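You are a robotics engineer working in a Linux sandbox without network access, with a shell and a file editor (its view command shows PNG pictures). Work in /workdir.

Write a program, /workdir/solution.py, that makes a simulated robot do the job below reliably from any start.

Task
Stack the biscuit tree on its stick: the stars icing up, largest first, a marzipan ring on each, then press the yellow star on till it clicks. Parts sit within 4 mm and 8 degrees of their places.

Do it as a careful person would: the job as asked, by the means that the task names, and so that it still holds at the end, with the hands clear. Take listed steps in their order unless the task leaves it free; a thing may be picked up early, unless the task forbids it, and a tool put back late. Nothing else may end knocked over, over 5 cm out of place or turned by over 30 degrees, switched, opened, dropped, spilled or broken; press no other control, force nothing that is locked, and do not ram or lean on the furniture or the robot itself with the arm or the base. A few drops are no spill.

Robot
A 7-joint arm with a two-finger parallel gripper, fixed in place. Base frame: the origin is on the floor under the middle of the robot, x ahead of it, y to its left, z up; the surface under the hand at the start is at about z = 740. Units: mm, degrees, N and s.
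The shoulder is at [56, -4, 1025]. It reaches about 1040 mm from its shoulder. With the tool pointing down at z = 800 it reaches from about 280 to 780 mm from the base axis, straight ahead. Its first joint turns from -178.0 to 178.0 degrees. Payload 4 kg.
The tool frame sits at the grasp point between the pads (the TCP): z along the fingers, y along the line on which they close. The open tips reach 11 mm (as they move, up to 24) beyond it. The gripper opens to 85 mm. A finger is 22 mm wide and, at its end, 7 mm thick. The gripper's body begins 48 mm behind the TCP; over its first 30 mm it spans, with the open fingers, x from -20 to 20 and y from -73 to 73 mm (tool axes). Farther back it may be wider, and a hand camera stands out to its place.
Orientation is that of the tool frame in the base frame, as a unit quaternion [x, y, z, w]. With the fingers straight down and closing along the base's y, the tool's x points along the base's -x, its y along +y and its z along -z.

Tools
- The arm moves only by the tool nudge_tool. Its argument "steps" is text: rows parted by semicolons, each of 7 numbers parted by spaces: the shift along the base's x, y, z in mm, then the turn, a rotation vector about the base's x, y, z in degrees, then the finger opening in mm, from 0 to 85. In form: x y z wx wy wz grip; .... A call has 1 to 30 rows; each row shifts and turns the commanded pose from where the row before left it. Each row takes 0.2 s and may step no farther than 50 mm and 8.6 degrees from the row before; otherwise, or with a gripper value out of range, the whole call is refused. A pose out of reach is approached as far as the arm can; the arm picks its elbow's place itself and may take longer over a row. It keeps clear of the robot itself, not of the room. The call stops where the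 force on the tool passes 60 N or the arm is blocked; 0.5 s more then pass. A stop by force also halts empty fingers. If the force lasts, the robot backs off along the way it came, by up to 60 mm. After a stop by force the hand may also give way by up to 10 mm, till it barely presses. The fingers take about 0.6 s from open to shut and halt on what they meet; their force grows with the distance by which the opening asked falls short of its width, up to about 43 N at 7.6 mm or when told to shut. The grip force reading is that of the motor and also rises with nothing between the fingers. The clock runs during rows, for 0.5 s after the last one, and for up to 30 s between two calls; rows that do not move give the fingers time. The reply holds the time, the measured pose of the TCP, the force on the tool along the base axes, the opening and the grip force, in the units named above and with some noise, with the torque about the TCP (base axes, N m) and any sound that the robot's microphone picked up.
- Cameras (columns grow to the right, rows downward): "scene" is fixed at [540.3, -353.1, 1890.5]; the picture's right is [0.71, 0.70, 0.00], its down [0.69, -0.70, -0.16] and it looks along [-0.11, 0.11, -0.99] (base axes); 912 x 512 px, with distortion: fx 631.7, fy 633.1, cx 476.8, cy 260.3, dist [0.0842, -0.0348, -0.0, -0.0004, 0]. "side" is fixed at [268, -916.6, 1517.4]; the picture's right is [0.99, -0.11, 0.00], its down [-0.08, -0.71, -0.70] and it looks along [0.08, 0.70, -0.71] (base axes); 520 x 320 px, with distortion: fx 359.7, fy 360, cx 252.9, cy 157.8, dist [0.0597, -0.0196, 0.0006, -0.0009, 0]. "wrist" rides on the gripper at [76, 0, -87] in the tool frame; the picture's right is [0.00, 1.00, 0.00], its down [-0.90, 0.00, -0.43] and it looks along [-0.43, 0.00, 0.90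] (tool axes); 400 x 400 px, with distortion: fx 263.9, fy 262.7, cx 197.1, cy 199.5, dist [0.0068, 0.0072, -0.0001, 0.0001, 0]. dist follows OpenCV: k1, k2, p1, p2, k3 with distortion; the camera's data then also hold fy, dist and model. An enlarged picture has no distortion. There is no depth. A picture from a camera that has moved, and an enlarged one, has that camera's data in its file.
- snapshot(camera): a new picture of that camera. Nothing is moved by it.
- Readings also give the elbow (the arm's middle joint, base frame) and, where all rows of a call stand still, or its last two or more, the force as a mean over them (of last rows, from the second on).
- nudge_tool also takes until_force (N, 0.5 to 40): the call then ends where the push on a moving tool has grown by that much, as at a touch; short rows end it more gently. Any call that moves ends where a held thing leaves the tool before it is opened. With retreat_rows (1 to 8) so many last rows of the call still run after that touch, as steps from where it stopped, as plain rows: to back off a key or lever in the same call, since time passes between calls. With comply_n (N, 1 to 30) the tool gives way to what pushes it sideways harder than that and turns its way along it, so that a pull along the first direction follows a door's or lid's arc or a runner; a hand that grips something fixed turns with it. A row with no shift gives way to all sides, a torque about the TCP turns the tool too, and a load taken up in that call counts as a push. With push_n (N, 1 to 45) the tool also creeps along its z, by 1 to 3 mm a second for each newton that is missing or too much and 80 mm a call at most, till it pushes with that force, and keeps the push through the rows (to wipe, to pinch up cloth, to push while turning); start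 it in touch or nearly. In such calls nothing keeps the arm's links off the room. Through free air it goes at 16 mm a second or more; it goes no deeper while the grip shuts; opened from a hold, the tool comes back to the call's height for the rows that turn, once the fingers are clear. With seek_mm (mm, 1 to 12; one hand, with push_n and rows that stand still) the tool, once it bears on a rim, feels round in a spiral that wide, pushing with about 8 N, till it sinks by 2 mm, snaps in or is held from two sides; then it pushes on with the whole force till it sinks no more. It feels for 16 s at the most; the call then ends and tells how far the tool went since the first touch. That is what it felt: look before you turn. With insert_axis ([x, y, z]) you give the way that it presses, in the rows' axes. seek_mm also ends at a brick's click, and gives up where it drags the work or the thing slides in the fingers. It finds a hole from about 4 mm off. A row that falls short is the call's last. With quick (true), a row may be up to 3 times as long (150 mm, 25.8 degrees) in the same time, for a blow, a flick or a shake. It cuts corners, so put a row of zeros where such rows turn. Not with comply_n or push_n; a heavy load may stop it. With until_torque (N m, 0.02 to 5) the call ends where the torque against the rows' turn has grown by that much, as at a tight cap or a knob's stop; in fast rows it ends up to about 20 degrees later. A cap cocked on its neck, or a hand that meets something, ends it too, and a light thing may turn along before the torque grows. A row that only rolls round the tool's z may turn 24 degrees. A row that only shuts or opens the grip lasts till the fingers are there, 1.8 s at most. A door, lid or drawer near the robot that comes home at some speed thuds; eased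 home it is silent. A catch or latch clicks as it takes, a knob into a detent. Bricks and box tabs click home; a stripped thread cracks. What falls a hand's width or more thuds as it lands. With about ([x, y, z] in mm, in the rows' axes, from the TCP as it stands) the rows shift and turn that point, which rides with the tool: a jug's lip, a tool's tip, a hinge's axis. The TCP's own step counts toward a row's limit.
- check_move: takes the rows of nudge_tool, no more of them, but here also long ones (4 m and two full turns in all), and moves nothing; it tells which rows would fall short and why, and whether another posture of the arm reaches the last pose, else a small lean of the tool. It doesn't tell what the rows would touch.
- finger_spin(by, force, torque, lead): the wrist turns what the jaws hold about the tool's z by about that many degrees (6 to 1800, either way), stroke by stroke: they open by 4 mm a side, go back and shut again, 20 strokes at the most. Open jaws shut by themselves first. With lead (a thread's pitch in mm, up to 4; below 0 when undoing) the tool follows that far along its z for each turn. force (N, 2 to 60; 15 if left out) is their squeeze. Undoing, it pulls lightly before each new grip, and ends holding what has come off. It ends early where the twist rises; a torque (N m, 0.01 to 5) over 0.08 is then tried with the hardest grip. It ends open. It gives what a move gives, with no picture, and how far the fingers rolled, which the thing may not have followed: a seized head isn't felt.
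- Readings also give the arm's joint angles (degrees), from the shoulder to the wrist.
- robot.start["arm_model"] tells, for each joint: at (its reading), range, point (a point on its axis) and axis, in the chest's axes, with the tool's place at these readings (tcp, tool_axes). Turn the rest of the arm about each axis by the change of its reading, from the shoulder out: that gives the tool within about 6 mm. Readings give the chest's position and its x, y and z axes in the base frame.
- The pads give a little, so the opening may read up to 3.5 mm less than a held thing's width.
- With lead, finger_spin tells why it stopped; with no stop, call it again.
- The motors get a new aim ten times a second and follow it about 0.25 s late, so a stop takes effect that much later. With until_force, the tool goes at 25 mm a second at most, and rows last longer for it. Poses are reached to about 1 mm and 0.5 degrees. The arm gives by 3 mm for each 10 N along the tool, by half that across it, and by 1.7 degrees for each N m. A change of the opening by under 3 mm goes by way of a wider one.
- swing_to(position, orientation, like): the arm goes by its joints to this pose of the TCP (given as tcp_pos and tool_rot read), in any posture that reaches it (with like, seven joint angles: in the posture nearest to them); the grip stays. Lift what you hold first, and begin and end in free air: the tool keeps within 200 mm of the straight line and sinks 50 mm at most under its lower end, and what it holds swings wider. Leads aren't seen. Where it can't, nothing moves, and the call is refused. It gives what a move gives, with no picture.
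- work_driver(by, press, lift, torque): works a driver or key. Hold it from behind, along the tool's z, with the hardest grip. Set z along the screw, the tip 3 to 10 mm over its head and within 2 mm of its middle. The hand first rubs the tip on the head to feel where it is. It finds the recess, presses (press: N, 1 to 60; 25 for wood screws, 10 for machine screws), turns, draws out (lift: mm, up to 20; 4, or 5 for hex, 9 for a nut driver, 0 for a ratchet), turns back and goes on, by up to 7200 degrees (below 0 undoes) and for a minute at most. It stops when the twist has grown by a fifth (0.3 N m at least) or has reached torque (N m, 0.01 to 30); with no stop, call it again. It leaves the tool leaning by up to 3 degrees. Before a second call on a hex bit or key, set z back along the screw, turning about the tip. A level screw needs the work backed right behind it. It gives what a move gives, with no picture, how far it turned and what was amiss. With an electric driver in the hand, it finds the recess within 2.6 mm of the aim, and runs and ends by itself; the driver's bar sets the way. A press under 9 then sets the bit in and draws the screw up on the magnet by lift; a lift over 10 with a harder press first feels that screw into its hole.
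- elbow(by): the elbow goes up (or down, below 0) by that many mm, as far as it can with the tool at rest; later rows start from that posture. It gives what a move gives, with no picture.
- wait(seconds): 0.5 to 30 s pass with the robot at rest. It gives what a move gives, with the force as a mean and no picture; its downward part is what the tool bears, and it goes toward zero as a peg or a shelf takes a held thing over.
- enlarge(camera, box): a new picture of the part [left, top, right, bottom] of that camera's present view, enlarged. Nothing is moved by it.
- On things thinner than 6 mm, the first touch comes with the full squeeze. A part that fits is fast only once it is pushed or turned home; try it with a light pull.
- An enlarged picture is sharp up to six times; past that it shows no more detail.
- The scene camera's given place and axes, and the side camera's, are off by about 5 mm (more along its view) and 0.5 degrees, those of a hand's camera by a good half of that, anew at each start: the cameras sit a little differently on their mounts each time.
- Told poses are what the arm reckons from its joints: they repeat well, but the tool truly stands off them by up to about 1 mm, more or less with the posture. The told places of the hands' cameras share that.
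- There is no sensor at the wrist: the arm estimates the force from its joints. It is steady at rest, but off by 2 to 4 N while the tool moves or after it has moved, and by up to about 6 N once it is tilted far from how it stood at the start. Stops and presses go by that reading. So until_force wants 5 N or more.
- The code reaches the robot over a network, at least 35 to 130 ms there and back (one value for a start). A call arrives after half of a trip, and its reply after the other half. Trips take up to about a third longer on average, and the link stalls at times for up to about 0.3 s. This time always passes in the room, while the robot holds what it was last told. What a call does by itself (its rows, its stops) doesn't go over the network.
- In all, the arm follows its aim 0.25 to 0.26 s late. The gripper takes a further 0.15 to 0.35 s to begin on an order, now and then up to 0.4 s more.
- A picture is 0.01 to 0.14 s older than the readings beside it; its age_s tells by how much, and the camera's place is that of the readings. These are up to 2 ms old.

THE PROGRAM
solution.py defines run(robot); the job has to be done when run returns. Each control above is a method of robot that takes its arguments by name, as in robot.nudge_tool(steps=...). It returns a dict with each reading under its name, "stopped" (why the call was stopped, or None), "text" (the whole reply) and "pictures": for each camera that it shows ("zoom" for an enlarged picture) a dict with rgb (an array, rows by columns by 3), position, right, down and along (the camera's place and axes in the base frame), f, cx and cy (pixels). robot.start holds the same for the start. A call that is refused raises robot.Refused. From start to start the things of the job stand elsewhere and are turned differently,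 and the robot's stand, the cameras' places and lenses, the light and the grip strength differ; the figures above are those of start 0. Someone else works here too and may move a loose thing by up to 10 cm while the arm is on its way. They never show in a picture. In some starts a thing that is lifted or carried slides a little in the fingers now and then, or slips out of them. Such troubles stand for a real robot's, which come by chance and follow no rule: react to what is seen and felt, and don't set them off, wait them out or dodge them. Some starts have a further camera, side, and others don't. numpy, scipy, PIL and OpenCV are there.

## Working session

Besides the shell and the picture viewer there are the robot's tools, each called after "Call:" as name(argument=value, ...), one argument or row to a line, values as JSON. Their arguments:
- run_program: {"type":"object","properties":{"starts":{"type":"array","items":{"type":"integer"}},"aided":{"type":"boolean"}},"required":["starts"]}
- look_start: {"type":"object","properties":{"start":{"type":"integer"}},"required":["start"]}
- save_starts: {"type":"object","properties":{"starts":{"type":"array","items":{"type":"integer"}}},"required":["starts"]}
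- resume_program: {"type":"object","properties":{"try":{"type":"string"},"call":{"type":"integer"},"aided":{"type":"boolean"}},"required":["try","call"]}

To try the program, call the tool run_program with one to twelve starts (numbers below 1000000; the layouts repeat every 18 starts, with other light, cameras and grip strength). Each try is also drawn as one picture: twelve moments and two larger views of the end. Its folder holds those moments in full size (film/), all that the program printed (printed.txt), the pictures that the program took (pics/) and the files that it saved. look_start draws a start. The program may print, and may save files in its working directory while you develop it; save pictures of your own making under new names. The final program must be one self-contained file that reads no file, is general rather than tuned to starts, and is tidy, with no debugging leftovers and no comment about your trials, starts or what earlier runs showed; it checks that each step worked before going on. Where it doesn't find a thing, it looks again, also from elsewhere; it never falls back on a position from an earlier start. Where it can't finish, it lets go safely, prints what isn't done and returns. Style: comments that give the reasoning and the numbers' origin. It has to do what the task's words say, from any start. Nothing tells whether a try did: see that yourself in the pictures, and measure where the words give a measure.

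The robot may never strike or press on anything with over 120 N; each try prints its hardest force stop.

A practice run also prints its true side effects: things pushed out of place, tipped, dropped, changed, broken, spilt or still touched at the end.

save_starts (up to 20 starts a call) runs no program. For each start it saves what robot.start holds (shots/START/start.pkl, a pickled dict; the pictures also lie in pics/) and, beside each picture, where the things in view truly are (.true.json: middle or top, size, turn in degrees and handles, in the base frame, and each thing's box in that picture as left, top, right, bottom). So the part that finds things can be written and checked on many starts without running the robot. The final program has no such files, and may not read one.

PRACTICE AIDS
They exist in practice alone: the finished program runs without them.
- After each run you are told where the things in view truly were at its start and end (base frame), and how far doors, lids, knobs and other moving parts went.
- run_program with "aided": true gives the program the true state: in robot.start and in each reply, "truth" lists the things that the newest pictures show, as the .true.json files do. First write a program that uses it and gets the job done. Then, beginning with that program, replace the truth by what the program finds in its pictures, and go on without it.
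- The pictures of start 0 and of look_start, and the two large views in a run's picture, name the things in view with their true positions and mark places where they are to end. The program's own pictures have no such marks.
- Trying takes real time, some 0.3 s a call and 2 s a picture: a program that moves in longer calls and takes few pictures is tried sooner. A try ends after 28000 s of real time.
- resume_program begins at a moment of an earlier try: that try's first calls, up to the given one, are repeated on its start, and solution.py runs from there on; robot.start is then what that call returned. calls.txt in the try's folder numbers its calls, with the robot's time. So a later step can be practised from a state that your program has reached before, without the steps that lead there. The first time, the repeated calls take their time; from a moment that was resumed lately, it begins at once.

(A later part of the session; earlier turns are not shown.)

```bash
cd /workdir && cat src/c_finding.py
```

```text
# ---------------------------------------------------------------------------------------------- finding things
class Thing:
    """A loose part and where it was last seen. To the hand it is an upright cylinder to keep out of."""

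    def __init__(self, part, p, top, strength):
        self.part, self.p, self.top, self.strength = part, p, top, strength
        self.checked, self.failures = False, 0


def level_grid(centre, half, cell):
    steps = np.arange(-half, half + cell / 2, cell)
    return np.dstack([*np.meshgrid(steps, steps), np.zeros((len(steps),) * 2)]) + centre


def top_down(view, image, grid):
    """An image laid on a level grid; 0 where the picture doesn't show the grid, or only at a glancing angle."""
    uv = view.project(grid)
    return sample(image, uv) * (view.shows(uv) & (unit(view.camera.p - grid)[..., 2] > 0.62))


def extent(view, pixels, z):
    """A patch laid on the level z: its middle, area, the variances and axes of its filled outline, and that outline."""
    corner = pixels.min(0) - 1
    mask = np.zeros((pixels.max(0) - corner + 2)[::-1], np.uint8)
    mask[tuple((pixels - corner).T[::-1])] = 1
    mask = cv2.resize(mask, None, fx=3, fy=3, interpolation=cv2.INTER_NEAREST)
    contour = max(cv2.findContours(mask, cv2.RETR_EXTERNAL, cv2.CHAIN_APPROX_NONE)[0], key=len)[:, 0]
    points = view.on_level((contour - 1) / 3 + corner, z)
    origin = points.mean(0)
    m = cv2.moments((points - origin)[:, :2].astype(np.float32))
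    area = max(m["m00"], 1e-6)
    variances, axes = np.linalg.eigh(np.array([[m["mu20"], m["mu11"]], [m["mu11"], m["mu02"]]]) / area)
    return origin + [m["m10"] / area, m["m01"] / area, 0], area, np.maximum(variances, 1e-6), axes, points


def nearest_star(size):
    return min(STARS, key=lambda star: abs(star.size - size))


def off_boards(boards, points):
    """How far places are outside the nearest board's edge; below 0 on a board."""
    gaps = [(np.abs(board.inv()(points)[..., :2]) - BOARD[:2] / 2).max(-1) for board in boards]
    return np.min(gaps + [np.full(np.shape(points)[:-1], 1e3)], axis=0)


def icing_patches(view, boards):
    """The green patches that the picture shows whole: their pixels, middle and the size of their star."""
    green = view.colour("green") > 0.5
    solid = cv2.morphologyEx(green.astype(np.uint8), cv2.MORPH_OPEN, np.ones((2, 2)))
    hidden = cv2.dilate(view.hidden, disc(5))
    for pixels in view.blobs(green & (cv2.dilate(solid, disc(5)) > 0)):
        if view.shows(pixels).all() and not view.lookup(hidden, pixels).any():
            raised = off_boards(boards, view.on_level(pixels, COUNTER + 28)).min() < 0
            p, area, variances, _, _ = extent(view, pixels, COUNTER + STAR_THICK + BOARD[2] * raised)
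            # The icing's standard deviation along its longest axis tells the size; blur takes 0.7 px off it.
            deviation = np.sqrt(variances[1]) + 0.7 / view.scale(p)
            size = np.interp(deviation, [0, 7.4, 9.2, 11.4, 13.4, 19.1, 38], [10, 48, 58, 68, 78, 108, 208])
            if 38 < size < 122 and area > 150:
                yield pixels, p, size


def spots(evidence, grid, least):
    """Places on a map of 2 mm cells where a patch as large as a ring stands out, and how strongly."""
    r = norm(level_grid(0, 22, 2))
    core, around = r <= 11, (r > 16) & (r <= 22)
    score = cv2.filter2D(evidence, -1, core / core.sum() - around / around.sum())
    peaks = (score > least) & (score == cv2.dilate(score, disc(21)))
    return zip(grid[peaks], score[peaks])


def sightings(view, boards):
    """The loose parts that a wide picture shows."""
    found = [(nearest_star(size), p, 1.0) for _, p, size in icing_patches(view, boards)]
    grid = level_grid(view.on_level(view.size / 2, COUNTER + 15), 760, 2)
    bright = ramp(view.rgb[..., 0], 50, 80).astype(np.float32)
    green, yellow, cream = (top_down(view, view.colour(c) * (1 if c == "green" else bright), grid)
                            for c in ("green", "yellow", "cream"))
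    # Where icing blurs into biscuit, or yellow into grey, the mixture looks like another material.
    free = cv2.dilate(cv2.erode((green > 0.5).astype(np.uint8), disc(3)), disc(9)) == 0
    toppers = sorted(spots(yellow * free, grid, 0.3), key=lambda spot: -spot[1])
    found += [(TOPPER, p, strength) for i, (p, strength) in enumerate(toppers)
              if all(norm(p - other) > 45 for other, _ in toppers[:i])]
    icing = grid[~free][::7]
    for p, strength in spots(cream * free, grid, 0.45):
        if all(norm(p - other) > 30 for other, _ in toppers):
            found.append((RING, p, strength / 2 if (norm(icing - p) < 14).any() else strength))   # or a star's side
    things = []
    for part, p, strength in found:
        if norm(p[:2]) > REACH or unit(view.camera.p - p)[2] < 0.62:
            continue
        edge = off_boards(boards, p)
        floor = COUNTER + BOARD[2] * (edge < 0)
        p = view.on_level(view.project(p), floor + (part.height if part.kind == "star" else part.height / 2))
        top = floor + (RING_SIZE if part == RING else part.height)                  # a ring may stand on its rim
        if part.kind == "star" and -5 < edge < part.size / 2 + 5:
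            top = COUNTER + 46                                                      # a star may lean on the board
        things.append(Thing(part, np.r_[p[:2], floor + part.height / 2], top, strength))
    return things


def find_stand(view):
    """The red patch that is as large and as round as the stand's base."""
    for pixels in sorted(view.blobs(view.colour("red") > 0.5), key=len, reverse=True)[:6]:
        points = view.on_level(pixels, COUNTER + BASE_HEIGHT)[:, :2].astype(np.float32)
        centre, radius = cv2.minEnclosingCircle(points)
        if abs(radius - BASE_RADIUS) < 10 and cv2.contourArea(cv2.convexHull(points)) > 0.8 * np.pi * radius ** 2:
            return np.array([*centre, COUNTER])
    return None


def fit_board(view, board, span):
    """Shift a board by up to span mm to where its wooden rim is most yellow against its paper.

    Returns the pose and the share of the rim that was seen to be so."""
    s = np.linspace(-0.9, 0.9, 24)
    lines = [np.vstack([np.c_[s * x, s * 0 + k * y, s * 0] for k in (1, -1)] +
                       [np.c_[s * 0 + k * x, s * y, s * 0] for k in (1, -1)]) + BOARD[2] * UP
             for x, y in (BOARD[:2] / 2 - BOARD_RIM / 2, BOARD[:2] / 2 - BOARD_RIM - 3.5)]
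    for span in (span, span / 3, span / 9):
        shifts = level_grid(0, span, span / 4).reshape(-1, 3)
        poses = [Pose(rz(yaw) @ board.R, board.p + shift) for yaw in np.linspace(-1, 1, 5) * span / 5 for shift in shifts]
        rim, paper = (view.project(np.array([pose(line) for pose in poses])) for line in lines)
        step = (sample(view.yellowness, rim) - sample(view.yellowness, paper)) * view.shows(rim)
        step = np.clip(step, 0, 0.6) * ramp(sample(view.rgb, paper)[..., 2] / (sample(view.rgb, rim)[..., 2] + 1), 1, 1.2)
        # What the picture doesn't show stays as it was.
        best = np.argmax(step.mean(1) - [4e-4 * norm(pose(lines[0]) - board(lines[0])).mean() for pose in poses])
        board = poses[best]
    return board, (step[best] > 0.08).mean()


def find_boards(view, around):
    """Boards are found by their wooden rims on a map of 4 mm cells."""
    grid, patch = level_grid([*around[:2], COUNTER + BOARD[2]], 640, 4), level_grid(0, 200, 4)
    wood = top_down(view, view.colour("wood"), grid)
    best, best_yaw = np.zeros_like(wood), np.zeros_like(wood)
    for yaw in range(0, 180, 2):
        edge = off_boards([Pose(rz(yaw))], patch) + BOARD_RIM / 2
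        rim, beside = np.abs(edge) < 4, (np.abs(edge) > 8) & (np.abs(edge) < 18)
        score = cv2.filter2D(wood, -1, rim / rim.sum() - beside / beside.sum())
        best_yaw[score > best], best = yaw, np.maximum(best, score)
    boards = []
    while best.max() > 0.15:
        i = np.unravel_index(best.argmax(), best.shape)
        board, share = fit_board(view, Pose(rz(best_yaw[i]), grid[i] - BOARD[2] * UP), 8)
        if share > 0.5:
            boards.append(board)
        best[norm(grid - grid[i]) < BOARD[1]] = 0
    return boards


def find_clutter(view, stand):
    """Places, 20 mm apart, on warm-coloured things that are larger than any part and smaller than the floor."""
    grid = level_grid(stand + 30 * UP, 760, 4)
    warm = top_down(view, ((view.yellowness + view.redness > 0.42) & (view.redness > 0.08)).astype(np.float32), grid)
    warm = (warm > 0.5) & (norm((grid - stand)[..., :2]) > BASE_RADIUS + 20)
    _, labels, stats, _ = cv2.connectedComponentsWithStats(cv2.morphologyEx(warm.astype(np.uint8), cv2.MORPH_OPEN, disc(7)))
    area = stats[:, cv2.CC_STAT_AREA][labels[::5, ::5]] * 16
    return grid[::5, ::5][(area > 2500) & (area < 20000)]


# ---------------------------------------------------------------------------------------------- measuring a part
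def lowest(part, pose):
    return min(pose(piece)[:, 2].min() for _, pieces in shape_of(part) for piece in pieces)


def resting(view, part, R, p, floor):
    """The pose, seen in the same direction as p, in which a part that is turned by R rests on a level."""
    return Pose(R, view.on_level(view.project(p), floor - lowest(part, Pose(R))))


def star_guesses(view, p, boards):
    """The star nearest to p. Its icing's foreshortening gives its slant, but not which end is up."""
    for pixels, middle, size in sorted(icing_patches(view, boards), key=lambda patch: norm(patch[1] - p))[:1]:
        sight = unit(view.camera.p - middle)
        across = tipping(UP, sight)
        outline_seen = ((extent(view, pixels, middle[2])[4] - middle) @ across)[:, :2]
        m = cv2.moments(outline_seen.astype(np.float32))
        variances, axes = np.linalg.eigh([[m["mu20"], m["mu11"]], [m["mu11"], m["mu02"]]])
        slant = np.degrees(np.arccos(np.sqrt(variances[0] / variances[1])))
        normals = [turn(across[:, :2] @ axes[:, 1] * angle) @ sight for angle in (slant, -slant)]
        for normal in [UP] + normals:
            plane = tipping(UP, normal)
            x, y = np.linalg.solve((across.T @ plane)[:2, :2], outline_seen.T)
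            R = plane @ rz(np.degrees(np.angle(((x + 1j * y) ** 6).sum())) / 6)
            floor = COUNTER + BOARD[2] * (off_boards(boards, middle) < 0)
            for part in {nearest_star(size - 2.5), nearest_star(size + 2.5)}:
                yield part, resting(view, part, R, middle - normal * STAR_THICK / 2, floor)


def guesses(view, thing, boards):
    """The ways in which a thing may be lying, as (part, pose)."""
    part, floor = thing.part, COUNTER + BOARD[2] * (off_boards(boards, thing.p) < 0)
    if part.kind == "star":
        return [list(star_guesses(view, thing.p, boards))]
    if part == RING:
        usual, other = [np.eye(3)], [rz(yaw) @ rx(90) for yaw in range(0, 180, 20)]
        other += [rz(yaw) @ rx(45) for yaw in range(0, 360, 45)]
    else:
        usual, other = [rz(yaw) for yaw in range(0, 180, 20)], [rz(yaw) @ rx(98) for yaw in range(0, 360, 20)]
    return [[(part, resting(view, part, R, thing.p, floor)) for R in group] for group in (usual, other)]


def measure(view, thing, boards):
    """Which part a thing is and how it lies, from an enlarged picture: (part, Fit), or None if nothing fits."""
    best = None
    for group in guesses(view, thing, boards):
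        for part, guess in group:
            slant, height = (8, 5) if part.kind == "star" else (1 if guess.R[2, 2] > 0.99 else 6, 2)
            found = fit(view, shape_of(part), guess, spread([15, 15, height], [slant, slant, 15]), 18)
            # A star of the wrong size fits as well, but 30 mm or more above or below where it could lie.
            grounded = -14 < lowest(part, found.pose) - COUNTER < 14 + BOARD[2] * (off_boards(boards, found.pose.p) < 8)
            if grounded and found.match > (best[1].match if best else 0.45):
                best = part, found
        if best and best[1].match > 0.75:
            break
    return best
```

```bash
cd /workdir && cat src/d_planning.py src/e_hand.py
```

```text
# ---------------------------------------------------------------------------------------------- the arm
# From the arm's model. With its third joint at 0 the elbow is up and the other six follow from the pose.
SHOULDER = np.array([60.0, 0.0, 1024.8])
UPPER_ARM, FOREARM, HAND = 420.8, 314.3, 309.5
# The joints' ranges, less what keeps the arm off itself and out of its stretched-out postures.
JOINT_LOW = np.array([-165, -6, -1, 15, -125, 10, -171])
JOINT_HIGH = np.array([165, 110, 1, 133, 125, 112, 171])


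def joints_for(tool):
    wrist = tool.p - HAND * tool.R[:, 2] - SHOULDER
    span = np.clip(norm(wrist), UPPER_ARM - FOREARM + 1, UPPER_ARM + FOREARM - 0.01)
    elbow = np.degrees(np.arccos((span ** 2 - UPPER_ARM ** 2 - FOREARM ** 2) / (2 * UPPER_ARM * FOREARM)))
    shoulder = angle_between(UP, wrist) - np.degrees(np.arcsin(FOREARM * np.sin(np.radians(elbow)) / span))
    rest = (rz(bearing(wrist)) @ ry(shoulder + elbow)).T @ tool.R
    return np.array([bearing(wrist), shoulder, 0, elbow, -bearing(rest[:, 2]), angle_between(UP, rest[:, 2]),
                     bearing(rest[2])])


def tool_at(q):
    upper = rz(q[0]) @ ry(q[1])
    fore = upper @ ry(q[3])
    R = fore @ rz(-q[4]) @ ry(q[5]) @ rz(180 - q[6])
    return Pose(R, SHOULDER + UPPER_ARM * upper[:, 2] + FOREARM * fore[:, 2] + HAND * R[:, 2])


def strain(*tools):
    """A cost that is 0 for easy postures, 3 at the edge of a joint's range, and endless beyond it."""
    q = np.array([joints_for(tool) for tool in tools])
    slack = np.delete(np.minimum(q - JOINT_LOW, JOINT_HIGH - q).min(0), 2)
    return np.inf if slack.min() < 0 or np.ptp(q[:, 6]) > 120 else 3 * np.exp(-slack / 8).sum()


def travel(q, other):
    return np.abs(q - other).max() / 180


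def leaning(azimuth, lean):
    """The fingers point down and, by the lean, towards the azimuth. A positive lean lowers the camera."""
    return rz(azimuth) @ ry(180 - lean)


def looking_at(point, R, distance, right=0.0, down=0.0):
    """The tool's pose that has a point so far ahead of the camera, and by these shares of that off its axis."""
    return Pose(R, point - R @ (CAMERA_P + distance * CAMERA_R @ [right, down, 1]))


def arm_pieces(tool, elbow):
    """The whole arm, roughly: links of 55 mm radius, and the hand."""
    joints = [SHOULDER - 280 * UP, SHOULDER, np.array(elbow), tool([0, 0, -HAND])]
    links = [np.vstack([ball(a, 55), ball(b, 55)]) for a, b in zip(joints, joints[1:])]
    return links + [tool(piece) for piece in finger_pieces(FULL_OPEN) + body_pieces()]


def filled(piece, spacing):
    """The corners of a convex piece, and points about so far apart along all lines between them."""
    points = np.vstack([np.linspace(a, b, int(norm(b - a) / spacing) + 2) for a, b in combinations(piece, 2)])
    return np.vstack([piece, points[np.unique(np.round(points / spacing), axis=0, return_index=True)[1]]])


@lru_cache(None)
def hand_solids(opening):
    """Each piece of the hand as points in the tool frame, with the gap that it is to keep to what lies under it."""
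    pads, fingers = pad_pieces(opening), finger_pieces(opening)[2:]
    return [(filled(piece, spacing), gap) for pieces, spacing, gap in ((pads, 6, 0), (fingers, 10, 3), (body_pieces(), 18, 8))
            for piece in pieces]


def hand_points(opening):
    solids = hand_solids(round(opening))
    return np.vstack([points for points, _ in solids]), np.concatenate([[gap] * len(points) for points, gap in solids])


# ---------------------------------------------------------------------------------------------- the room
class Room:
    """What is known to be on the counter. Nothing overhangs, so it is a height for every place."""

    def __init__(self):
        self.tip = None                          # the stick's
        self.boards, self.things, self.clutter = [], [], np.zeros((0, 3))
        self.stacked = 0

    def stand(self):
        return self.tip - STICK_TOP * UP

    def bare(self):
        """How much of the stick is still free."""
        return STICK_TOP - BASE_HEIGHT - sum(part.height for part in TREE[:min(self.stacked, len(TREE) - 1)])

    def seat(self, part):
        """Where the middle of the next part is to be."""
        return self.tip + UP * (part.height / 2 - (STICK_TOP - TOPPER_SEAT if part == TOPPER else self.bare()))

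    def posts(self, without):
        """Upright cylinders as x, y, radius and top. Clutter is taken to be as tall as a candle."""
        posts = [[*self.tip[:2], BASE_RADIUS, COUNTER + BASE_HEIGHT], [*self.tip[:2], 2 * STICK_RADIUS, self.tip[2]]]
        top = COUNTER + BASE_HEIGHT
        for part in TREE[:self.stacked]:
            top += part.height
            posts.append([*self.tip[:2], part.size / 2, top])
        posts += [[*thing.p[:2], thing.part.size / 2, thing.top] for thing in self.things
                  if thing is not without and thing.strength > 0.55]
        return np.array(posts + [[*p[:2], 18, COUNTER + 100] for p in self.clutter])

    def overlaps(self, points, margins, without=None, tree=True):
        """For each margin, how far the points are under the top of anything that is within it sideways."""
        posts = self.posts(without)[0 if tree else 2 + self.stacked:]
        middle = points[:, :2].mean(0)
        posts = posts[norm(posts[:, :2] - middle) - posts[:, 2] < norm(points[:, :2] - middle).max() + max(margins)]
        gaps = np.c_[norm(points[:, None, :2] - posts[:, :2]) - posts[:, 2], off_boards(self.boards, points)]
        under = np.r_[posts[:, 3], COUNTER + BOARD[2]] - points[:, 2:]
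        return np.array([under[gaps < margin].max(initial=COUNTER - points[:, 2].min()) for margin in margins])

    def risk(self, tool, opening, without=None, tree=True):
        """A cost for coming near to anything: over 30 where the hand may touch, 0 with 20 mm to spare."""
        local, gap = hand_points(opening)
        points = tool(local) - gap[:, None] * UP
        points = points[points[:, 2] < max(self.tip[2], points[:, 2].min()) + 1]
        return ramp(self.overlaps(points, (-4, 0, 2.5, 5, 10, 20), without, tree), 0.3, 3) @ [60, 40, 20, 4, 1.5, 0.5]

    def route(self, start, goal, opening, held=np.zeros((0, 3))):
        """Poses from start to goal. The joints turn evenly, and the hand rises to pass everything by 30 mm."""
        q, to = joints_for(start), joints_for(goal)
        count = 4 + int(max(norm(goal.p - start.p) / 20, np.abs(to - q).max() / 5))
        path = [start] + [tool_at(q + (to - q) * share) for share in np.linspace(0, 1, count)[1:-1]] + [goal]
        points = np.vstack([hand_points(opening)[0], held])
        lift = np.array([max(0, self.overlaps(tool(points), [30])[0] + 14) for tool in path])
        lift = (lift - 12 * np.maximum(np.abs(np.subtract.outer(range(count), range(count))) - 1, 0)).max(1)
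        return [tool.moved(rise * UP) for tool, rise in zip(path, lift)] + [goal]

    def note(self, view):
        """Bring the list of things up to date with a wide picture."""
        for seen in sightings(view, self.boards):
            tree = view.project(self.tip - np.linspace(0, STICK_TOP, 20)[:, None] * UP)
            if self.stacked and norm(tree - view.project(seen.p))[int(self.bare() / 10):].min() < 32 * view.scale(self.tip):
                continue
            same = [thing for thing in self.things
                    if thing.part.kind == seen.part.kind and norm(thing.p[:2] - seen.p[:2]) < 10 + seen.part.size / 2]
            if not same:
                self.things.append(seen)
                continue
            thing = min(same, key=lambda thing: norm(thing.p - seen.p))
            if not thing.checked or norm(thing.p[:2] - seen.p[:2]) > 12:
                thing.part, thing.p, thing.top, thing.checked = seen.part, seen.p, seen.top, False
                thing.strength = max(thing.strength, seen.strength)
        self.things = [thing for thing in self.things if not is_gone(view, thing)]


def is_gone(view, thing):
    """Whether a picture shows a thing's place from above, with next to nothing of its colour there."""
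    grid = level_grid(thing.p, 20, 2)
    uv = view.project(grid)
    if not view.shows(uv).all() or unit(view.camera.p - thing.p)[2] < 0.75:
        return False
    return sample(view.colour(shape_of(thing.part)[0][0]), uv).sum() * 4 < 60


# ---------------------------------------------------------------------------------------------- grasps
Grasp = namedtuple("Grasp", "hold width cost")   # hold: the tool's pose in the part's frame
FINGER_ROOM = 11.0                               # the fingers come and go so much wider than the part


def grasp_at(corner, azimuth, lean, width, cost):
    """The grasp that has the pads' lowest corners on either side of this point of the part."""
    R = leaning(azimuth, lean)
    return Grasp(Pose(R, np.array(corner) - R @ [np.sign(lean) * PAD_HALF, 0, tip_reach(width)]), width, cost)


def star_grasps(size):
    notch, tip = star_flank(size)
    shoulder = rz(30)[:2, :2] @ tip
    flare = 30 + bearing(tip - notch)
    for lean in (-55, -45, -30, -15, 15, 20, 25, 30, 35, 40, 45, 55, 65, 75):
        # Over two neighbouring points, turned so that one pad lies flat on a flank: that keeps a large star level.
        # The pads cover both points' shoulders, and stay back from the next points, which stand square to them.
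        slope = np.radians(lean % 90)
        front = min(2 * PAD_HALF * np.cos(slope), 9 / np.tan(slope))
        best = np.interp(lean % 90, [25, 45, 65], [2, -3, -9])
        back = max(best, front + 0.12 * size + 6.5 - shoulder[0])
        for azimuth in (31.5 + flare, 28.5 - flare):
            corner = rz(30) @ [-shoulder[0], 0, -4] - rz(azimuth)[:, 0] * back
            yield grasp_at(corner, azimuth, lean, 2 * shoulder[1] * np.cos(np.radians(flare)),
                           min(abs(lean - 20) / 8, 3) + (back - best) / 2 + (size < 70))
        # A small star fits between the fingers from point to point, and so hangs by its middle.
        if size + FINGER_ROOM < FULL_OPEN:
            yield grasp_at([0, (lean % 90 - 45) / 8, -4], 90, lean, size, abs(lean - 25) / 25)


def ring_grasps():
    for lean in (-90, -75, -60, -50, -30, 10, 20, 30, 34, 38, 42, 46, 60, 75):
        ahead = np.sign(lean) * np.interp(abs(lean), [10, 38, 60, 90], [-5, 0, -0.5, 8])
        yield grasp_at([ahead, 0, -4.8], 0, lean, RING_SIZE, abs(lean - 28) / 25)
    # Pads that stay back from the middle hold less of the ring, but reach one that stands on its rim.
    yield grasp_at([-5, 0, -7], 0, 46, RING_SIZE, 5)


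def topper_grasps():
    """By its faces, above the socket, or else from one side point to the other."""
    for lean in (-40, -20, 0, 15, 25, 40):
        corner = [np.interp(lean, [-40, -15, 0, 15, 40], [3, 9, 0, -9, -3]), 0, -6]
        yield grasp_at(corner, 0, lean, TOPPER_PLATE, abs(lean - 15) / 25)
    for lean in (-75, -60, -45, -20, 0, 20, 45, 60):
        R = leaning(90, lean)
        yield Grasp(Pose(R, 7.3 * UP - R @ [0, 0, tip_reach(TOPPER_SIZE) - 7]), TOPPER_SIZE, 6)


@lru_cache(None)
def grasps_of(part):
    """The ways to hold a part, and the turns that map the part onto itself."""
    if part.kind == "star":
        return list(star_grasps(part.size)), [rz(60 * i) for i in range(6)]
    if part == RING:
        return list(ring_grasps()), [rx(flip) @ rz(yaw) for flip in (0, 180) for yaw in range(0, 360, 6)]
    return list(topper_grasps()), [rz(0), rz(180)]


def stick_room(hold, width, length):
    """The gap between the hand and a stick that reaches so far up through the held part's middle."""
    gaps = [50.0]
    for points, _ in hand_solids(round(width)):
        points = hold(points).astype(np.float32)
        beside = points[points[:, 2] < length + 4, :2]
        if len(beside):
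            gaps.append(-cv2.pointPolygonTest(cv2.convexHull(beside), (0, 0), True))
    return min(gaps) - STICK_RADIUS


def can_seat(room, part, hold, width):
    """Whether a part that is held like this can go down the stick, to within 5 mm of its seat."""
    return (part == TOPPER or stick_room(hold, width, room.bare() - part.height / 2) > 3) \
        and overhang(part, hold, width) < 5


def overhang(part, hold, width):
    """How far the fingers reach below a part that they hold level."""
    return max(0.0, -part.height / 2 - hold(np.vstack(pad_pieces(width)))[:, 2].min())


def placings(room, hold, width, low, high):
    """The ways to lower a part, held level, from high to low: (cost, yaw, joint angles at the top)."""
    options = []
    for yaw in range(0, 360, 15):
        tools = [Pose(rz(yaw), p) @ hold for p in (low, high)]
        cost = strain(*tools)
        if cost < np.inf:
            options.append((cost + room.risk(tools[0], width + FINGER_ROOM, tree=False), yaw, joints_for(tools[1])))
    return [option for option in options if option[0] < 20]


def approach(tool):
    """The way from a grasp straight up, as far as the pads allow without rubbing."""
    return unit(UP - tool.R[:, 1] * tool.R[2, 1])


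def plan_grasp(room, thing, pose):
    """The best Grasp for a part that lies in this pose, and the pose turned to suit it; None without any."""
    part, options = thing.part, []
    grasps, symmetries = grasps_of(part)
    for grasp in grasps:
        ways = placings(room, grasp.hold, grasp.width, room.seat(part), room.tip + 50 * UP)
        # A hold that won't do for the stick still serves to lay the part where it is easier to take.
        detour = 0 if ways and can_seat(room, part, grasp.hold, grasp.width) else 25
        if part != TOPPER and not detour:
            detour = max(0, 7 - stick_room(grasp.hold, grasp.width, room.bare()))
        for symmetry in symmetries:
            turned = pose @ Pose(symmetry)
            tool = turned @ grasp.hold
            if tool.R[2, 2] < -0.55:
                q = joints_for(tool)
                onward = min((cost + travel(q, to) for cost, _, to in ways), default=0)
                cost = grasp.cost + detour + onward + strain(tool, tool.moved(110 * UP)) + 4 * abs(tool.R[2, 1])
                options.append((cost, grasp, turned))
    best, least = None, 70
    for cost, grasp, turned in sorted(options, key=lambda option: option[0]):
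        if cost >= least:
            break
        cost += room.risk(turned @ grasp.hold, grasp.width + FINGER_ROOM, thing)
        if cost < least:
            best, least = (grasp._replace(cost=cost), turned), cost
    return best


# ---------------------------------------------------------------------------------------------- the hand
class Mishap(Exception):
    """A step that didn't work, but may on another try."""


class Hand:
    """Moves and pictures. Rows are steps from the commanded pose, so that pose is kept here as the aim."""

    def __init__(self, robot):
        self.robot, self.reading = robot, robot.start
        self.aim, self.opening = self.measured(), FULL_OPEN
        self.mount, self.cast = Pose(CAMERA_R, CAMERA_P), (0, 0)
        self.lens = robot.start["pictures"]["wrist"]

    def measured(self):
        return Pose(Rotation.from_quat(self.reading["tool_rot"]).as_matrix(), self.reading["tcp_pos"])

    def follow(self, path, **options):
        """Go through the poses, one a row. Returns whether the arm got to the end."""
        for first in range(0, len(path), 30):
            poses = [self.aim] + path[first:first + 30]
            rows = [[*(b.p - a.p), *turn_of(b.R @ a.R.T), self.opening] for a, b in zip(poses, poses[1:])]
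            steps = ";".join(" ".join(f"{value:.3f}" for value in row) for row in rows)
            self.reading = self.robot.nudge_tool(steps=steps, **options)
            if self.reading["stopped"] or "out of reach" in self.reading["text"]:
                self.aim = self.measured()
                return False
            self.aim = poses[-1]
        return True

    def through(self, poses, step=24.0, **options):
        """Go in straight lines through the poses, by at most step mm and 7 degrees a row."""
        path = []
        for a, b in zip([self.aim] + poses, poses):
            shift, turning = b.p - a.p, turn_of(b.R @ a.R.T)
            count = int(np.ceil(max(norm(shift) / step, norm(turning) / 7) - 1e-3))
            path += [Pose(turn(turning * k / count) @ a.R, a.p + shift * k / count) for k in range(1, count + 1)]
        return self.follow(path, **options)

    def move(self, *poses, **options):
        if not self.through(list(poses), **options):
            raise Mishap(f"a move was cut short ({self.reading['stopped'] or 'out of reach'})")

    def swing(self, goal):
        self.reading = self.robot.swing_to(position=goal.p.tolist(), like=joints_for(goal).tolist(),
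                                           orientation=Rotation.from_matrix(goal.R).as_quat().tolist())
        self.aim = self.measured() if self.reading["stopped"] else goal
        if self.reading["stopped"]:
            raise Mishap(f"a swing was cut short ({self.reading['stopped']})")

    def grip(self, opening):
        self.opening = float(np.clip(opening, 0, FULL_OPEN))
        self.follow([self.aim] * 3)

    def holds(self):
        """Fingers that press on something stay wider than they were told to, with their motor under load."""
        return self.reading["grasp_force"] > 1.2 and self.reading["grip_width"] > max(self.opening + 0.3, 5)

    def look(self, points=None):
        """A view from the hand camera: the whole picture, or enlarged (up to six times) around these points."""
        if points is None:
            picture = self.robot.snapshot(camera="wrist")["pictures"]["wrist"]
        else:
            wide = View(self.lens, self.aim @ self.mount)
            uv, full = wide.project(points), wide.size.min()
            side = int(np.clip(np.ptp(uv, axis=0).max(), full / 6, full))
            corner = np.clip((uv.min(0) + uv.max(0) - side) / 2, 0, wide.size - side).astype(int)
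            picture = self.robot.enlarge(camera="wrist", box=[*corner.tolist(), *(corner + side).tolist()])["pictures"]["zoom"]
        # The camera's told place gives the tool's pose with more digits than the readings do.
        tool = told_camera(picture) @ Pose(CAMERA_R, CAMERA_P).inv()
        view = View(picture, tool @ self.mount, self.cast)
        view.tool = tool
        view.hide([tool(piece) for piece in finger_pieces(self.reading["grip_width"])])
        return view
```

```bash
cd /workdir && cat src/f_job.py
```

```text
# ---------------------------------------------------------------------------------------------- the job
# How far short of a part's width the fingers are told to close, and the squeeze that is wanted: marzipan
# keeps a dent from 7 N on, a biscuit cracks in a hard grip, and the yellow star must not slide when pressed.
SQUEEZE = {"ring": (2.1, 4.2), "star": (5.0, 15.0), "topper": (TOPPER_PLATE, None)}
SWING_HEIGHT = COUNTER + STICK_TOP + 80         # a swing may sink by 50 mm, and the fingertips hang 24 mm lower

# The hand's heading (from outward) and lean, the tip's distance, and how far right and down it is in the picture.
CALIBRATION_VIEWS = ((-50, 25, 300, 0, 0), (-50, 30, 160, 0, 0), (-100, 15, 160, 0.5, -0.2), (-100, 15, 160, -0.5, -0.2),
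                     (180, 10, 160, 0, -0.5), (100, 15, 160, 0.5, -0.2), (100, 15, 160, -0.5, -0.2),
                     (50, 30, 160, 0, 0), (50, 0, 300, 0, 0))


class Job:
    def __init__(self, robot):
        self.robot, self.hand, self.room = robot, Hand(robot), Room()
        self.scene_shift, self.scene_cast = np.zeros(3), (0, 0)
        self.hold = None                         # the tool's pose in the frame of the part that it carries

    # ------------------------------------------------------------------ getting about
    def rise(self):
        """Go up clear of the stick, drawing in where the arm would be too short for that."""
        goal = self.hand.aim.moved(UP * max(0, SWING_HEIGHT - self.hand.aim.p[2]))
        while joints_for(goal)[3] < JOINT_LOW[3]:
            goal = goal.moved(-10 * unit((goal.p - SHOULDER) * [1, 1, 0]))
        self.hand.through([goal], step=40)

    def swing(self, goals):
        """Swing to the first of these poses that the arm finds a way to."""
        self.rise()
        for goal in goals:
            try:
                return self.hand.swing(goal)
            except self.robot.Refused:
                continue
        raise Mishap("the arm finds no way there")

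    def go(self, goal, part=None):
        """Take the hand, and the part in it, over everything to a pose."""
        held = self.hold.inv()(lathe([(part.size / 2, -part.height / 2), (0, -part.height / 2)], 12)) if part else np.zeros((0, 3))
        self.hand.move(*self.room.route(self.hand.aim, goal, self.hand.reading["grip_width"], held))

    def look_down_at(self, point, turned=0):
        """Bring the camera over a place, as steeply as the arm allows; turned asks for another side."""
        now, options = joints_for(self.hand.aim), []
        outward = unit((point - SHOULDER) * [1, 1, 0])
        for slant in (0, 10, -10, 20, 30):
            for azimuth in range(0, 360, 20):
                R = turn(np.cross(outward, UP) * slant) @ leaning(azimuth, -25.5)
                goal = looking_at(point, R, 0)
                goal = looking_at(point, R, (SWING_HEIGHT - goal.p[2]) / np.cos(np.radians(slant)))
                wanted = np.r_[now[:6], wrap(turned) if turned else now[6] / 2]
                options.append((strain(goal) + abs(slant) / 8 + travel(joints_for(goal), wanted), goal))
        self.swing([goal for cost, goal in sorted(options, key=lambda option: option[0])[:12] if cost < np.inf])

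    # ------------------------------------------------------------------ surveying
    def overview(self):
        """The scene camera's picture, less what the arm hides."""
        picture = self.robot.snapshot(camera="scene")["pictures"]["scene"]
        view = View(picture, told_camera(picture).moved(self.scene_shift), self.scene_cast)
        view.hide(arm_pieces(self.hand.aim, self.hand.reading["elbow"]))
        return view

    def park(self, around):
        """Put the arm where it hides least of the counter around a place from the scene camera."""
        picture, options = self.robot.start["pictures"]["scene"], []
        view = View(picture, told_camera(picture))
        grid = level_grid(around, 480, 20).reshape(-1, 3)
        uv = view.project(grid[(norm(grid - around) < 480) & (grid[:, :2] @ unit(around[:2]) > 250)])
        for side in range(-75, 76, 25):
            heading = bearing(around) + side
            goal = Pose(leaning(heading + 180, 0), rz(heading) @ [400, 0, SWING_HEIGHT + 40])
            q = joints_for(goal)
            elbow = SHOULDER + UPPER_ARM * (rz(q[0]) @ ry(q[1]))[:, 2]
            options.append((view.lookup(view.paint(arm_pieces(goal, elbow)), uv).mean() + abs(side) / 3000, goal))
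        self.swing([goal for _, goal in sorted(options, key=lambda option: option[0])])

    def find_stand(self):
        """Where the stand roughly is: from the scene camera, else from the hand camera on a sweep."""
        for heading in (None, 0, -45, 45, -90, 90):
            if heading is not None:
                self.look_down_at(rz(heading) @ [560, 0, COUNTER])
            for look in (self.overview, self.hand.look):
                stand = find_stand(look())
                if stand is not None:
                    return stand
        raise Mishap("the stand is nowhere to be seen")

    def calibrate(self, stand):
        """Find the hand camera's true mount, and the stick's tip, from views of that tip from all round."""
        hand, nominal = self.hand, Pose(CAMERA_R, CAMERA_P)
        rough, sights = stand + STICK_TOP * UP, []
        self.room.tip = rough

        def misses(x):
            # The mount is off by about 3 mm and 0.3 degrees. Anew in each view, the arm is off by 0.4 mm
            # and the outline is swollen by a pixel.
            mount, each = nominal @ Pose(turn(x[3:6]), x[:3]), x[9:].reshape(-1, 4)
            errors = [x[:3] / 4, x[3:6] / 0.35, x[6:9] / [15, 15, 1.5], (each / [0.4, 0.4, 0.4, 1.5]).ravel()]
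            for (view, points, normals, edges), own in zip(sights, each):
                uv = view.project(points + rough + x[6:9] + own[:3], view.tool @ mount)
                errors.append((((edges - uv) * normals).sum(1) - own[3]) * np.sqrt(30 / len(uv)))
            return np.concatenate(errors)

        outward = bearing(stand - SHOULDER)
        for side, lean, *place in CALIBRATION_VIEWS:
            goals = [looking_at(self.room.tip, leaning(outward + side, lean - less), *place) for less in (0, 10, 20)]
            goal = min(goals, key=lambda goal: strain(goal) > 2)
            if strain(goal) == np.inf:
                continue
            self.go(goal)
            view = hand.look(ball(self.room.tip - 8 * UP, 28))
            # Beside the wooden rim of a board the tip is hard to find by colour, but by then it is nearly known.
            tries = [fit(view, stick_shape(45), Pose(p=self.room.tip), spread(5, 0.4), search, slack=4) for search in (14, 0)]
            found = max(tries, key=lambda found: found.match)
            points, normals, edges, ok = find_edges(view, stick_shape(45), found.pose, 3)
            points = found.pose.inv()(points)
            if found.match > 0.5 and ok[points[:, 2] > -3.01].mean() > 0.5:
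                sights.append((view, points[ok], normals[ok], edges[ok]))
                x = least_squares(misses, np.zeros(9 + 4 * len(sights)), loss="soft_l1", f_scale=2).x
                hand.mount, self.room.tip = nominal @ Pose(turn(x[3:6]), x[:3]), rough + x[6:9]
        if len(sights) < 5:
            raise Mishap("the stick's tip can't be made out")

    def survey(self):
        self.park(self.room.stand())
        view = self.overview()
        for board in find_boards(view, self.room.stand()):
            if off_boards(self.room.boards, board.p) > 0:
                self.room.boards.append(board)
        self.room.clutter = find_clutter(view, self.room.stand())
        self.room.note(view)

    def prepare(self):
        stand = self.find_stand()
        self.look_down_at(stand)
        self.hand.cast = self.hand.look().grey_cast(stand)
        close = find_stand(self.hand.look())
        self.calibrate(stand if close is None else close)
        # The scene camera's error is taken out where it can be seen: at the stand.
        self.park(self.room.stand())
        view = self.overview()
        seen = find_stand(view)
        self.scene_cast = view.grey_cast(self.room.stand())
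        self.scene_shift = np.zeros(3) if seen is None else (self.room.stand() - seen) * [1, 1, 0]
        self.survey()

    def inspect(self, thing):
        """Look at a thing from above. Returns its Fit, or None if it isn't there or isn't what it seemed."""
        room = self.room
        self.look_down_at(thing.p, 100 * thing.failures)
        view = self.hand.look()
        room.boards = [fit_board(view, board, 6)[0] for board in room.boards]
        room.note(view)
        if thing not in room.things:
            return None
        view = self.hand.look(ball(thing.p, thing.part.size / 2 + 24))
        result = measure(view, thing, room.boards)
        if result is None:
            thing.failures += 1
            return None
        thing.part, found = result
        thing.checked, thing.strength = True, 1.0
        pose, cov = self.settled(thing.part, found, view)
        thing.p, thing.top = pose.p, 2 * pose.p[2] - lowest(thing.part, pose)
        return Fit(pose, cov, found.match)

    def likeliest(self, part):
        """The known thing that is most likely this part and has given least trouble."""
        def doubt(thing):
            if thing.part.kind != part.kind or thing.checked and thing.part != part:
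                return np.inf
            return (abs(thing.part.size - part.size) / 11 + thing.failures / (1 + thing.checked) + 2 * (1 - thing.strength)
                    + norm(thing.p - self.room.tip) / 1000)
        thing = min(self.room.things, key=doubt, default=None)
        return thing, doubt(thing) if thing else np.inf

    def find(self, part):
        """The part as (Thing, Fit). Where it isn't known, survey anew, then sweep the counter with the hand camera."""
        outward = bearing(self.room.tip)
        sweep = [rz(outward + side) @ [radius, 0, COUNTER]
                 for radius, sides in ((450, (-60, -20, 20, 60)), (780, (50, 25, 0, -25, -50))) for side in sides]
        for patience, place in enumerate([None] + sweep + [None]):
            for _ in range(12):
                thing, doubt = self.likeliest(part)
                if doubt > 2 + patience / 2:
                    break
                found = self.inspect(thing)
                if found and thing.part == part:
                    return thing, found
            if place is None:
                self.survey()
            else:
                self.look_down_at(place)
                self.room.note(self.hand.look())
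        raise Mishap("it is nowhere to be seen")

    # ------------------------------------------------------------------ taking a part
    def settled(self, part, found, view):
        """A picture tells distance worst. So slide a part along the line of sight till it rests on something."""
        pose, cov = found.pose, found.cov + spread([2, 2, 1.5], 2)
        axis = pose.R[:, 2] * np.sign(pose.R[2, 2])
        if angle_between(axis, UP) < 4:
            pose, cov = Pose(tipping(axis, UP) @ pose.R, pose.p), spread([2.5, 2.5, 0.5], [1, 1, 4])
        for floor in self.room.stand()[2] + np.array([0, BOARD[2]]):
            if abs(lowest(part, pose) - floor) < 7:
                return resting(view, part, pose.R, pose.p, floor), cov
        return pose, cov + spread([0, 0, 6], 0)

    def squeeze(self, part, width):
        short, wanted = SQUEEZE[part.kind]
        self.hand.grip(width + 2)                # so that the pads don't meet the part at full speed
        self.hand.grip(width - short)
        for _ in range(2):
            force = self.hand.reading["grasp_force"]
            if wanted and not 0.7 < force / wanted < 1.35:
                self.hand.grip(self.hand.opening - np.clip((wanted - force) / 4, -2, 2))       # about 4 N for each mm
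        if not self.hand.holds() or abs(self.hand.reading["grip_width"] + 1 - width) > 4.5:
            raise Mishap("the fingers didn't close on it properly")

    def take(self, thing, found):
        hand, part = self.hand, thing.part
        pose, cov, _ = found
        for _ in range(3):
            plan = plan_grasp(self.room, thing, pose)
            if plan is None:
                raise Mishap("the hand has no room to take it")
            grasp, pose = plan
            tool = pose @ grasp.hold
            hand.opening = FULL_OPEN             # wide open, the fingers are out of the camera's way
            self.go(tool.moved(100 * UP))
            hand.move(tool.moved(45 * UP))
            view = hand.look(ball(pose.p, part.size / 2 + 14))
            found = fit(view, shape_of(part), pose, cov, 10)
            if found.match < 0.5:
                raise Mishap("it is no longer where it was")
            pose, planned = self.settled(part, found, view)[0], tool
            tool = pose @ grasp.hold
            if norm(tool.p - planned.p) < 5 and norm(turn_of(tool.R @ planned.R.T)) < 4:
                break
        hand.grip(grasp.width + FINGER_ROOM)
        tool = tool.moved(UP * max(0, self.room.stand()[2] + 0.8 - tool(np.vstack(pad_pieces(grasp.width)))[:, 2].min()))
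        hand.move(tool.moved(25 * approach(tool)), tool, step=12, until_force=8)
        self.squeeze(part, grasp.width)
        self.hold = pose.inv() @ tool
        self.room.things.remove(thing)
        hand.move(tool.moved(6 * approach(tool)), tool.moved(45 * UP), step=10)

    # ------------------------------------------------------------------ putting it on
    def sight(self, part):
        """Measure anew how the part sits in the fingers. Returns the picture, which also shows the stick's tip."""
        hand = self.hand
        if not hand.holds():
            raise Mishap("it slipped out of the fingers")
        middle = (hand.aim @ self.hold.inv()).p
        near = [ball(self.room.tip - 8 * UP, 14)] if norm(self.room.tip - middle) < 80 else []
        view = hand.look(np.vstack([ball(middle, part.size / 2 + 8)] + near))
        guess = view.tool @ self.hold.inv()
        # The pads centre a part and square it; it can only slide along them and swing between them.
        best = fit(view, shape_of(part), guess, spread([1.0, 1.0, 1.0], [1.5, 3, 1.5], view.tool.R), 0, slack=3.5)
        for swing in (0, -15, 15, -30, 30, -50, 50, -75, 75):
            if best.match > 0.75:
                break
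            swung = view.tool @ Pose(ry(swing), (np.eye(3) - ry(swing)) @ [5, 0, 15]) @ self.hold.inv()
            found = fit(view, shape_of(part), swung, spread([6, 1.5, 6], [3, 12, 3], view.tool.R), 12)
            best = found if found.match > best.match + 0.05 else best
        if best.match < 0.45:
            raise Mishap("it can't be made out in the fingers")
        self.hold = best.pose.inv() @ view.tool
        view.hide([best.pose(piece) for piece in shape_of(part)[-1][1]])
        return view

    def level_hold(self, p):
        """The tool's pose that has the held part level, with its middle at p and its heading as it is."""
        R = self.hand.aim.R @ self.hold.R.T
        return Pose(tipping(R[:, 2], UP) @ R, p) @ self.hold

    def carry(self, part, low, high):
        """Bring the part level to high, turned so that the arm can lower it from there to low."""
        now = joints_for(self.hand.aim)
        ways = placings(self.room, self.hold, self.hand.reading["grip_width"], low, high)
        if not ways:
            raise Mishap("the arm can't put it there the way it is held")
        _, yaw, _ = min(ways, key=lambda way: way[0] + travel(now, way[2]))
        self.go(Pose(rz(yaw), high) @ self.hold, part)

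    def over_tip(self, part):
        """Hold the part over the stick, high enough to see both. Returns where its middle is as it meets the tip."""
        room = self.room
        hover = room.tip + UP * (part.height / 2 + 0.35 * part.size + 6)
        for _ in range(3):
            self.carry(part, room.seat(part), hover)
            view = self.sight(part)
            if not can_seat(room, part, self.hold, self.hand.reading["grip_width"]):
                raise Mishap("it sits in the fingers so that it can't go down the stick")
            if norm(turn_of(self.level_hold(hover).R @ self.hand.aim.R.T)) < 8:
                break
        # Measured in one picture, the part and the tip share the errors of the camera and the arm.
        tip = fit(view, stick_shape(min(40, room.bare())), Pose(p=room.tip), spread(0.8, 0.1), 0)
        return (tip.pose.p if tip.match > 0.4 else room.tip) + UP * part.height / 2

    def thread(self, part):
        hand, room = self.hand, self.room
        for _ in range(4):
            start = self.over_tip(part)
            before = self.hold
            hand.move(self.level_hold(start + 8 * UP), step=12)
            # 5 mm down, the hole is past the tip's cone. A miss shows as a stop, or as the part pushed up in the fingers.
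            entered = hand.through([self.level_hold(start - 5 * UP)], step=4, until_force=7)
            self.sight(part)
            if entered and (before @ self.hold.inv()).p[2] < 2.5:
                break
            hand.move(hand.aim.moved(20 * UP), step=8)
        else:
            raise Mishap("it doesn't go on the stick")
        for _ in range(3):
            seat = room.seat(part)[2] + 1 + overhang(part, self.hold, hand.reading["grip_width"])
            if hand.through([self.level_hold([*start[:2], seat])], until_force=8) or not hand.holds():
                break
            if (hand.aim @ self.hold.inv()).p[2] < seat + 3:
                break
            self.sight(part)
        self.let_go()

    def press_on(self):
        hand = self.hand
        start = self.over_tip(TOPPER)
        hand.move(self.level_hold(start + 5 * UP), step=8)
        home = self.level_hold([*start[:2], self.room.seat(TOPPER)[2]])
        # The arm gives, so each millimetre that it is sent too deep adds 1.5 to 3 N.
        for depth in (0, 4, 8, 12):
            hand.through([home.moved(-depth * UP)], step=3)
            if "snap" in hand.reading["text"] or "click" in hand.reading["text"]:
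                break
        else:
            hand.move(home.moved(30 * UP), step=5)
            raise Mishap("it didn't click")
        hand.through([home.moved(-5 * UP)], step=3)
        hand.through([Pose(home.R, [*home.p[:2], hand.measured().p[2]])], step=3)
        self.let_go()

    def let_go(self):
        self.hand.grip(self.hand.reading["grip_width"] + FINGER_ROOM)
        self.hold = None
        self.hand.through([self.hand.aim.moved(30 * UP)], step=10)

    def is_seated(self, part):
        """Whether the camera, from where it is, sees the part level on its seat and the right way up."""
        seat = self.room.seat(part)
        view = self.hand.look(ball(seat, part.size / 2 + 12))
        yaws = {"ring": [0], "star": range(0, 60, 10), "topper": range(0, 180, 20)}[part.kind]
        best = max((fit(view, shape_of(part), Pose(rz(yaw), seat), spread([1, 1, 2], [2, 2, 10]), 0) for yaw in yaws),
                   key=lambda found: found.match)
        return best.match > 0.5 and norm(best.pose.p - seat) < 4 and angle_between(best.pose.R[:, 2], UP) < 8

    # ------------------------------------------------------------------ the whole
    def add(self, part):
        thing, found = self.find(part)
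        try:
            self.take(thing, found)
        except Mishap:
            thing.failures += 1
            raise
        self.press_on() if part == TOPPER else self.thread(part)
        if not self.is_seated(part):
            print("NOT SEATED")

    def recover(self, part):
        self.let_go()

    def build(self):
        self.prepare()
        for part in TREE:
            for _ in range(3):
                try:
                    self.add(part)
                    break
                except Mishap as mishap:
                    print(f"{part.kind} {self.room.stacked + 1}: {mishap}")
                    self.recover(part)
            else:
                raise Mishap("gave up")
            self.room.stacked += 1


def run(robot):
    job = Job(robot)
    try:
        job.build()
    except Mishap as mishap:
        print("not done", mishap)
    job.rise()
```

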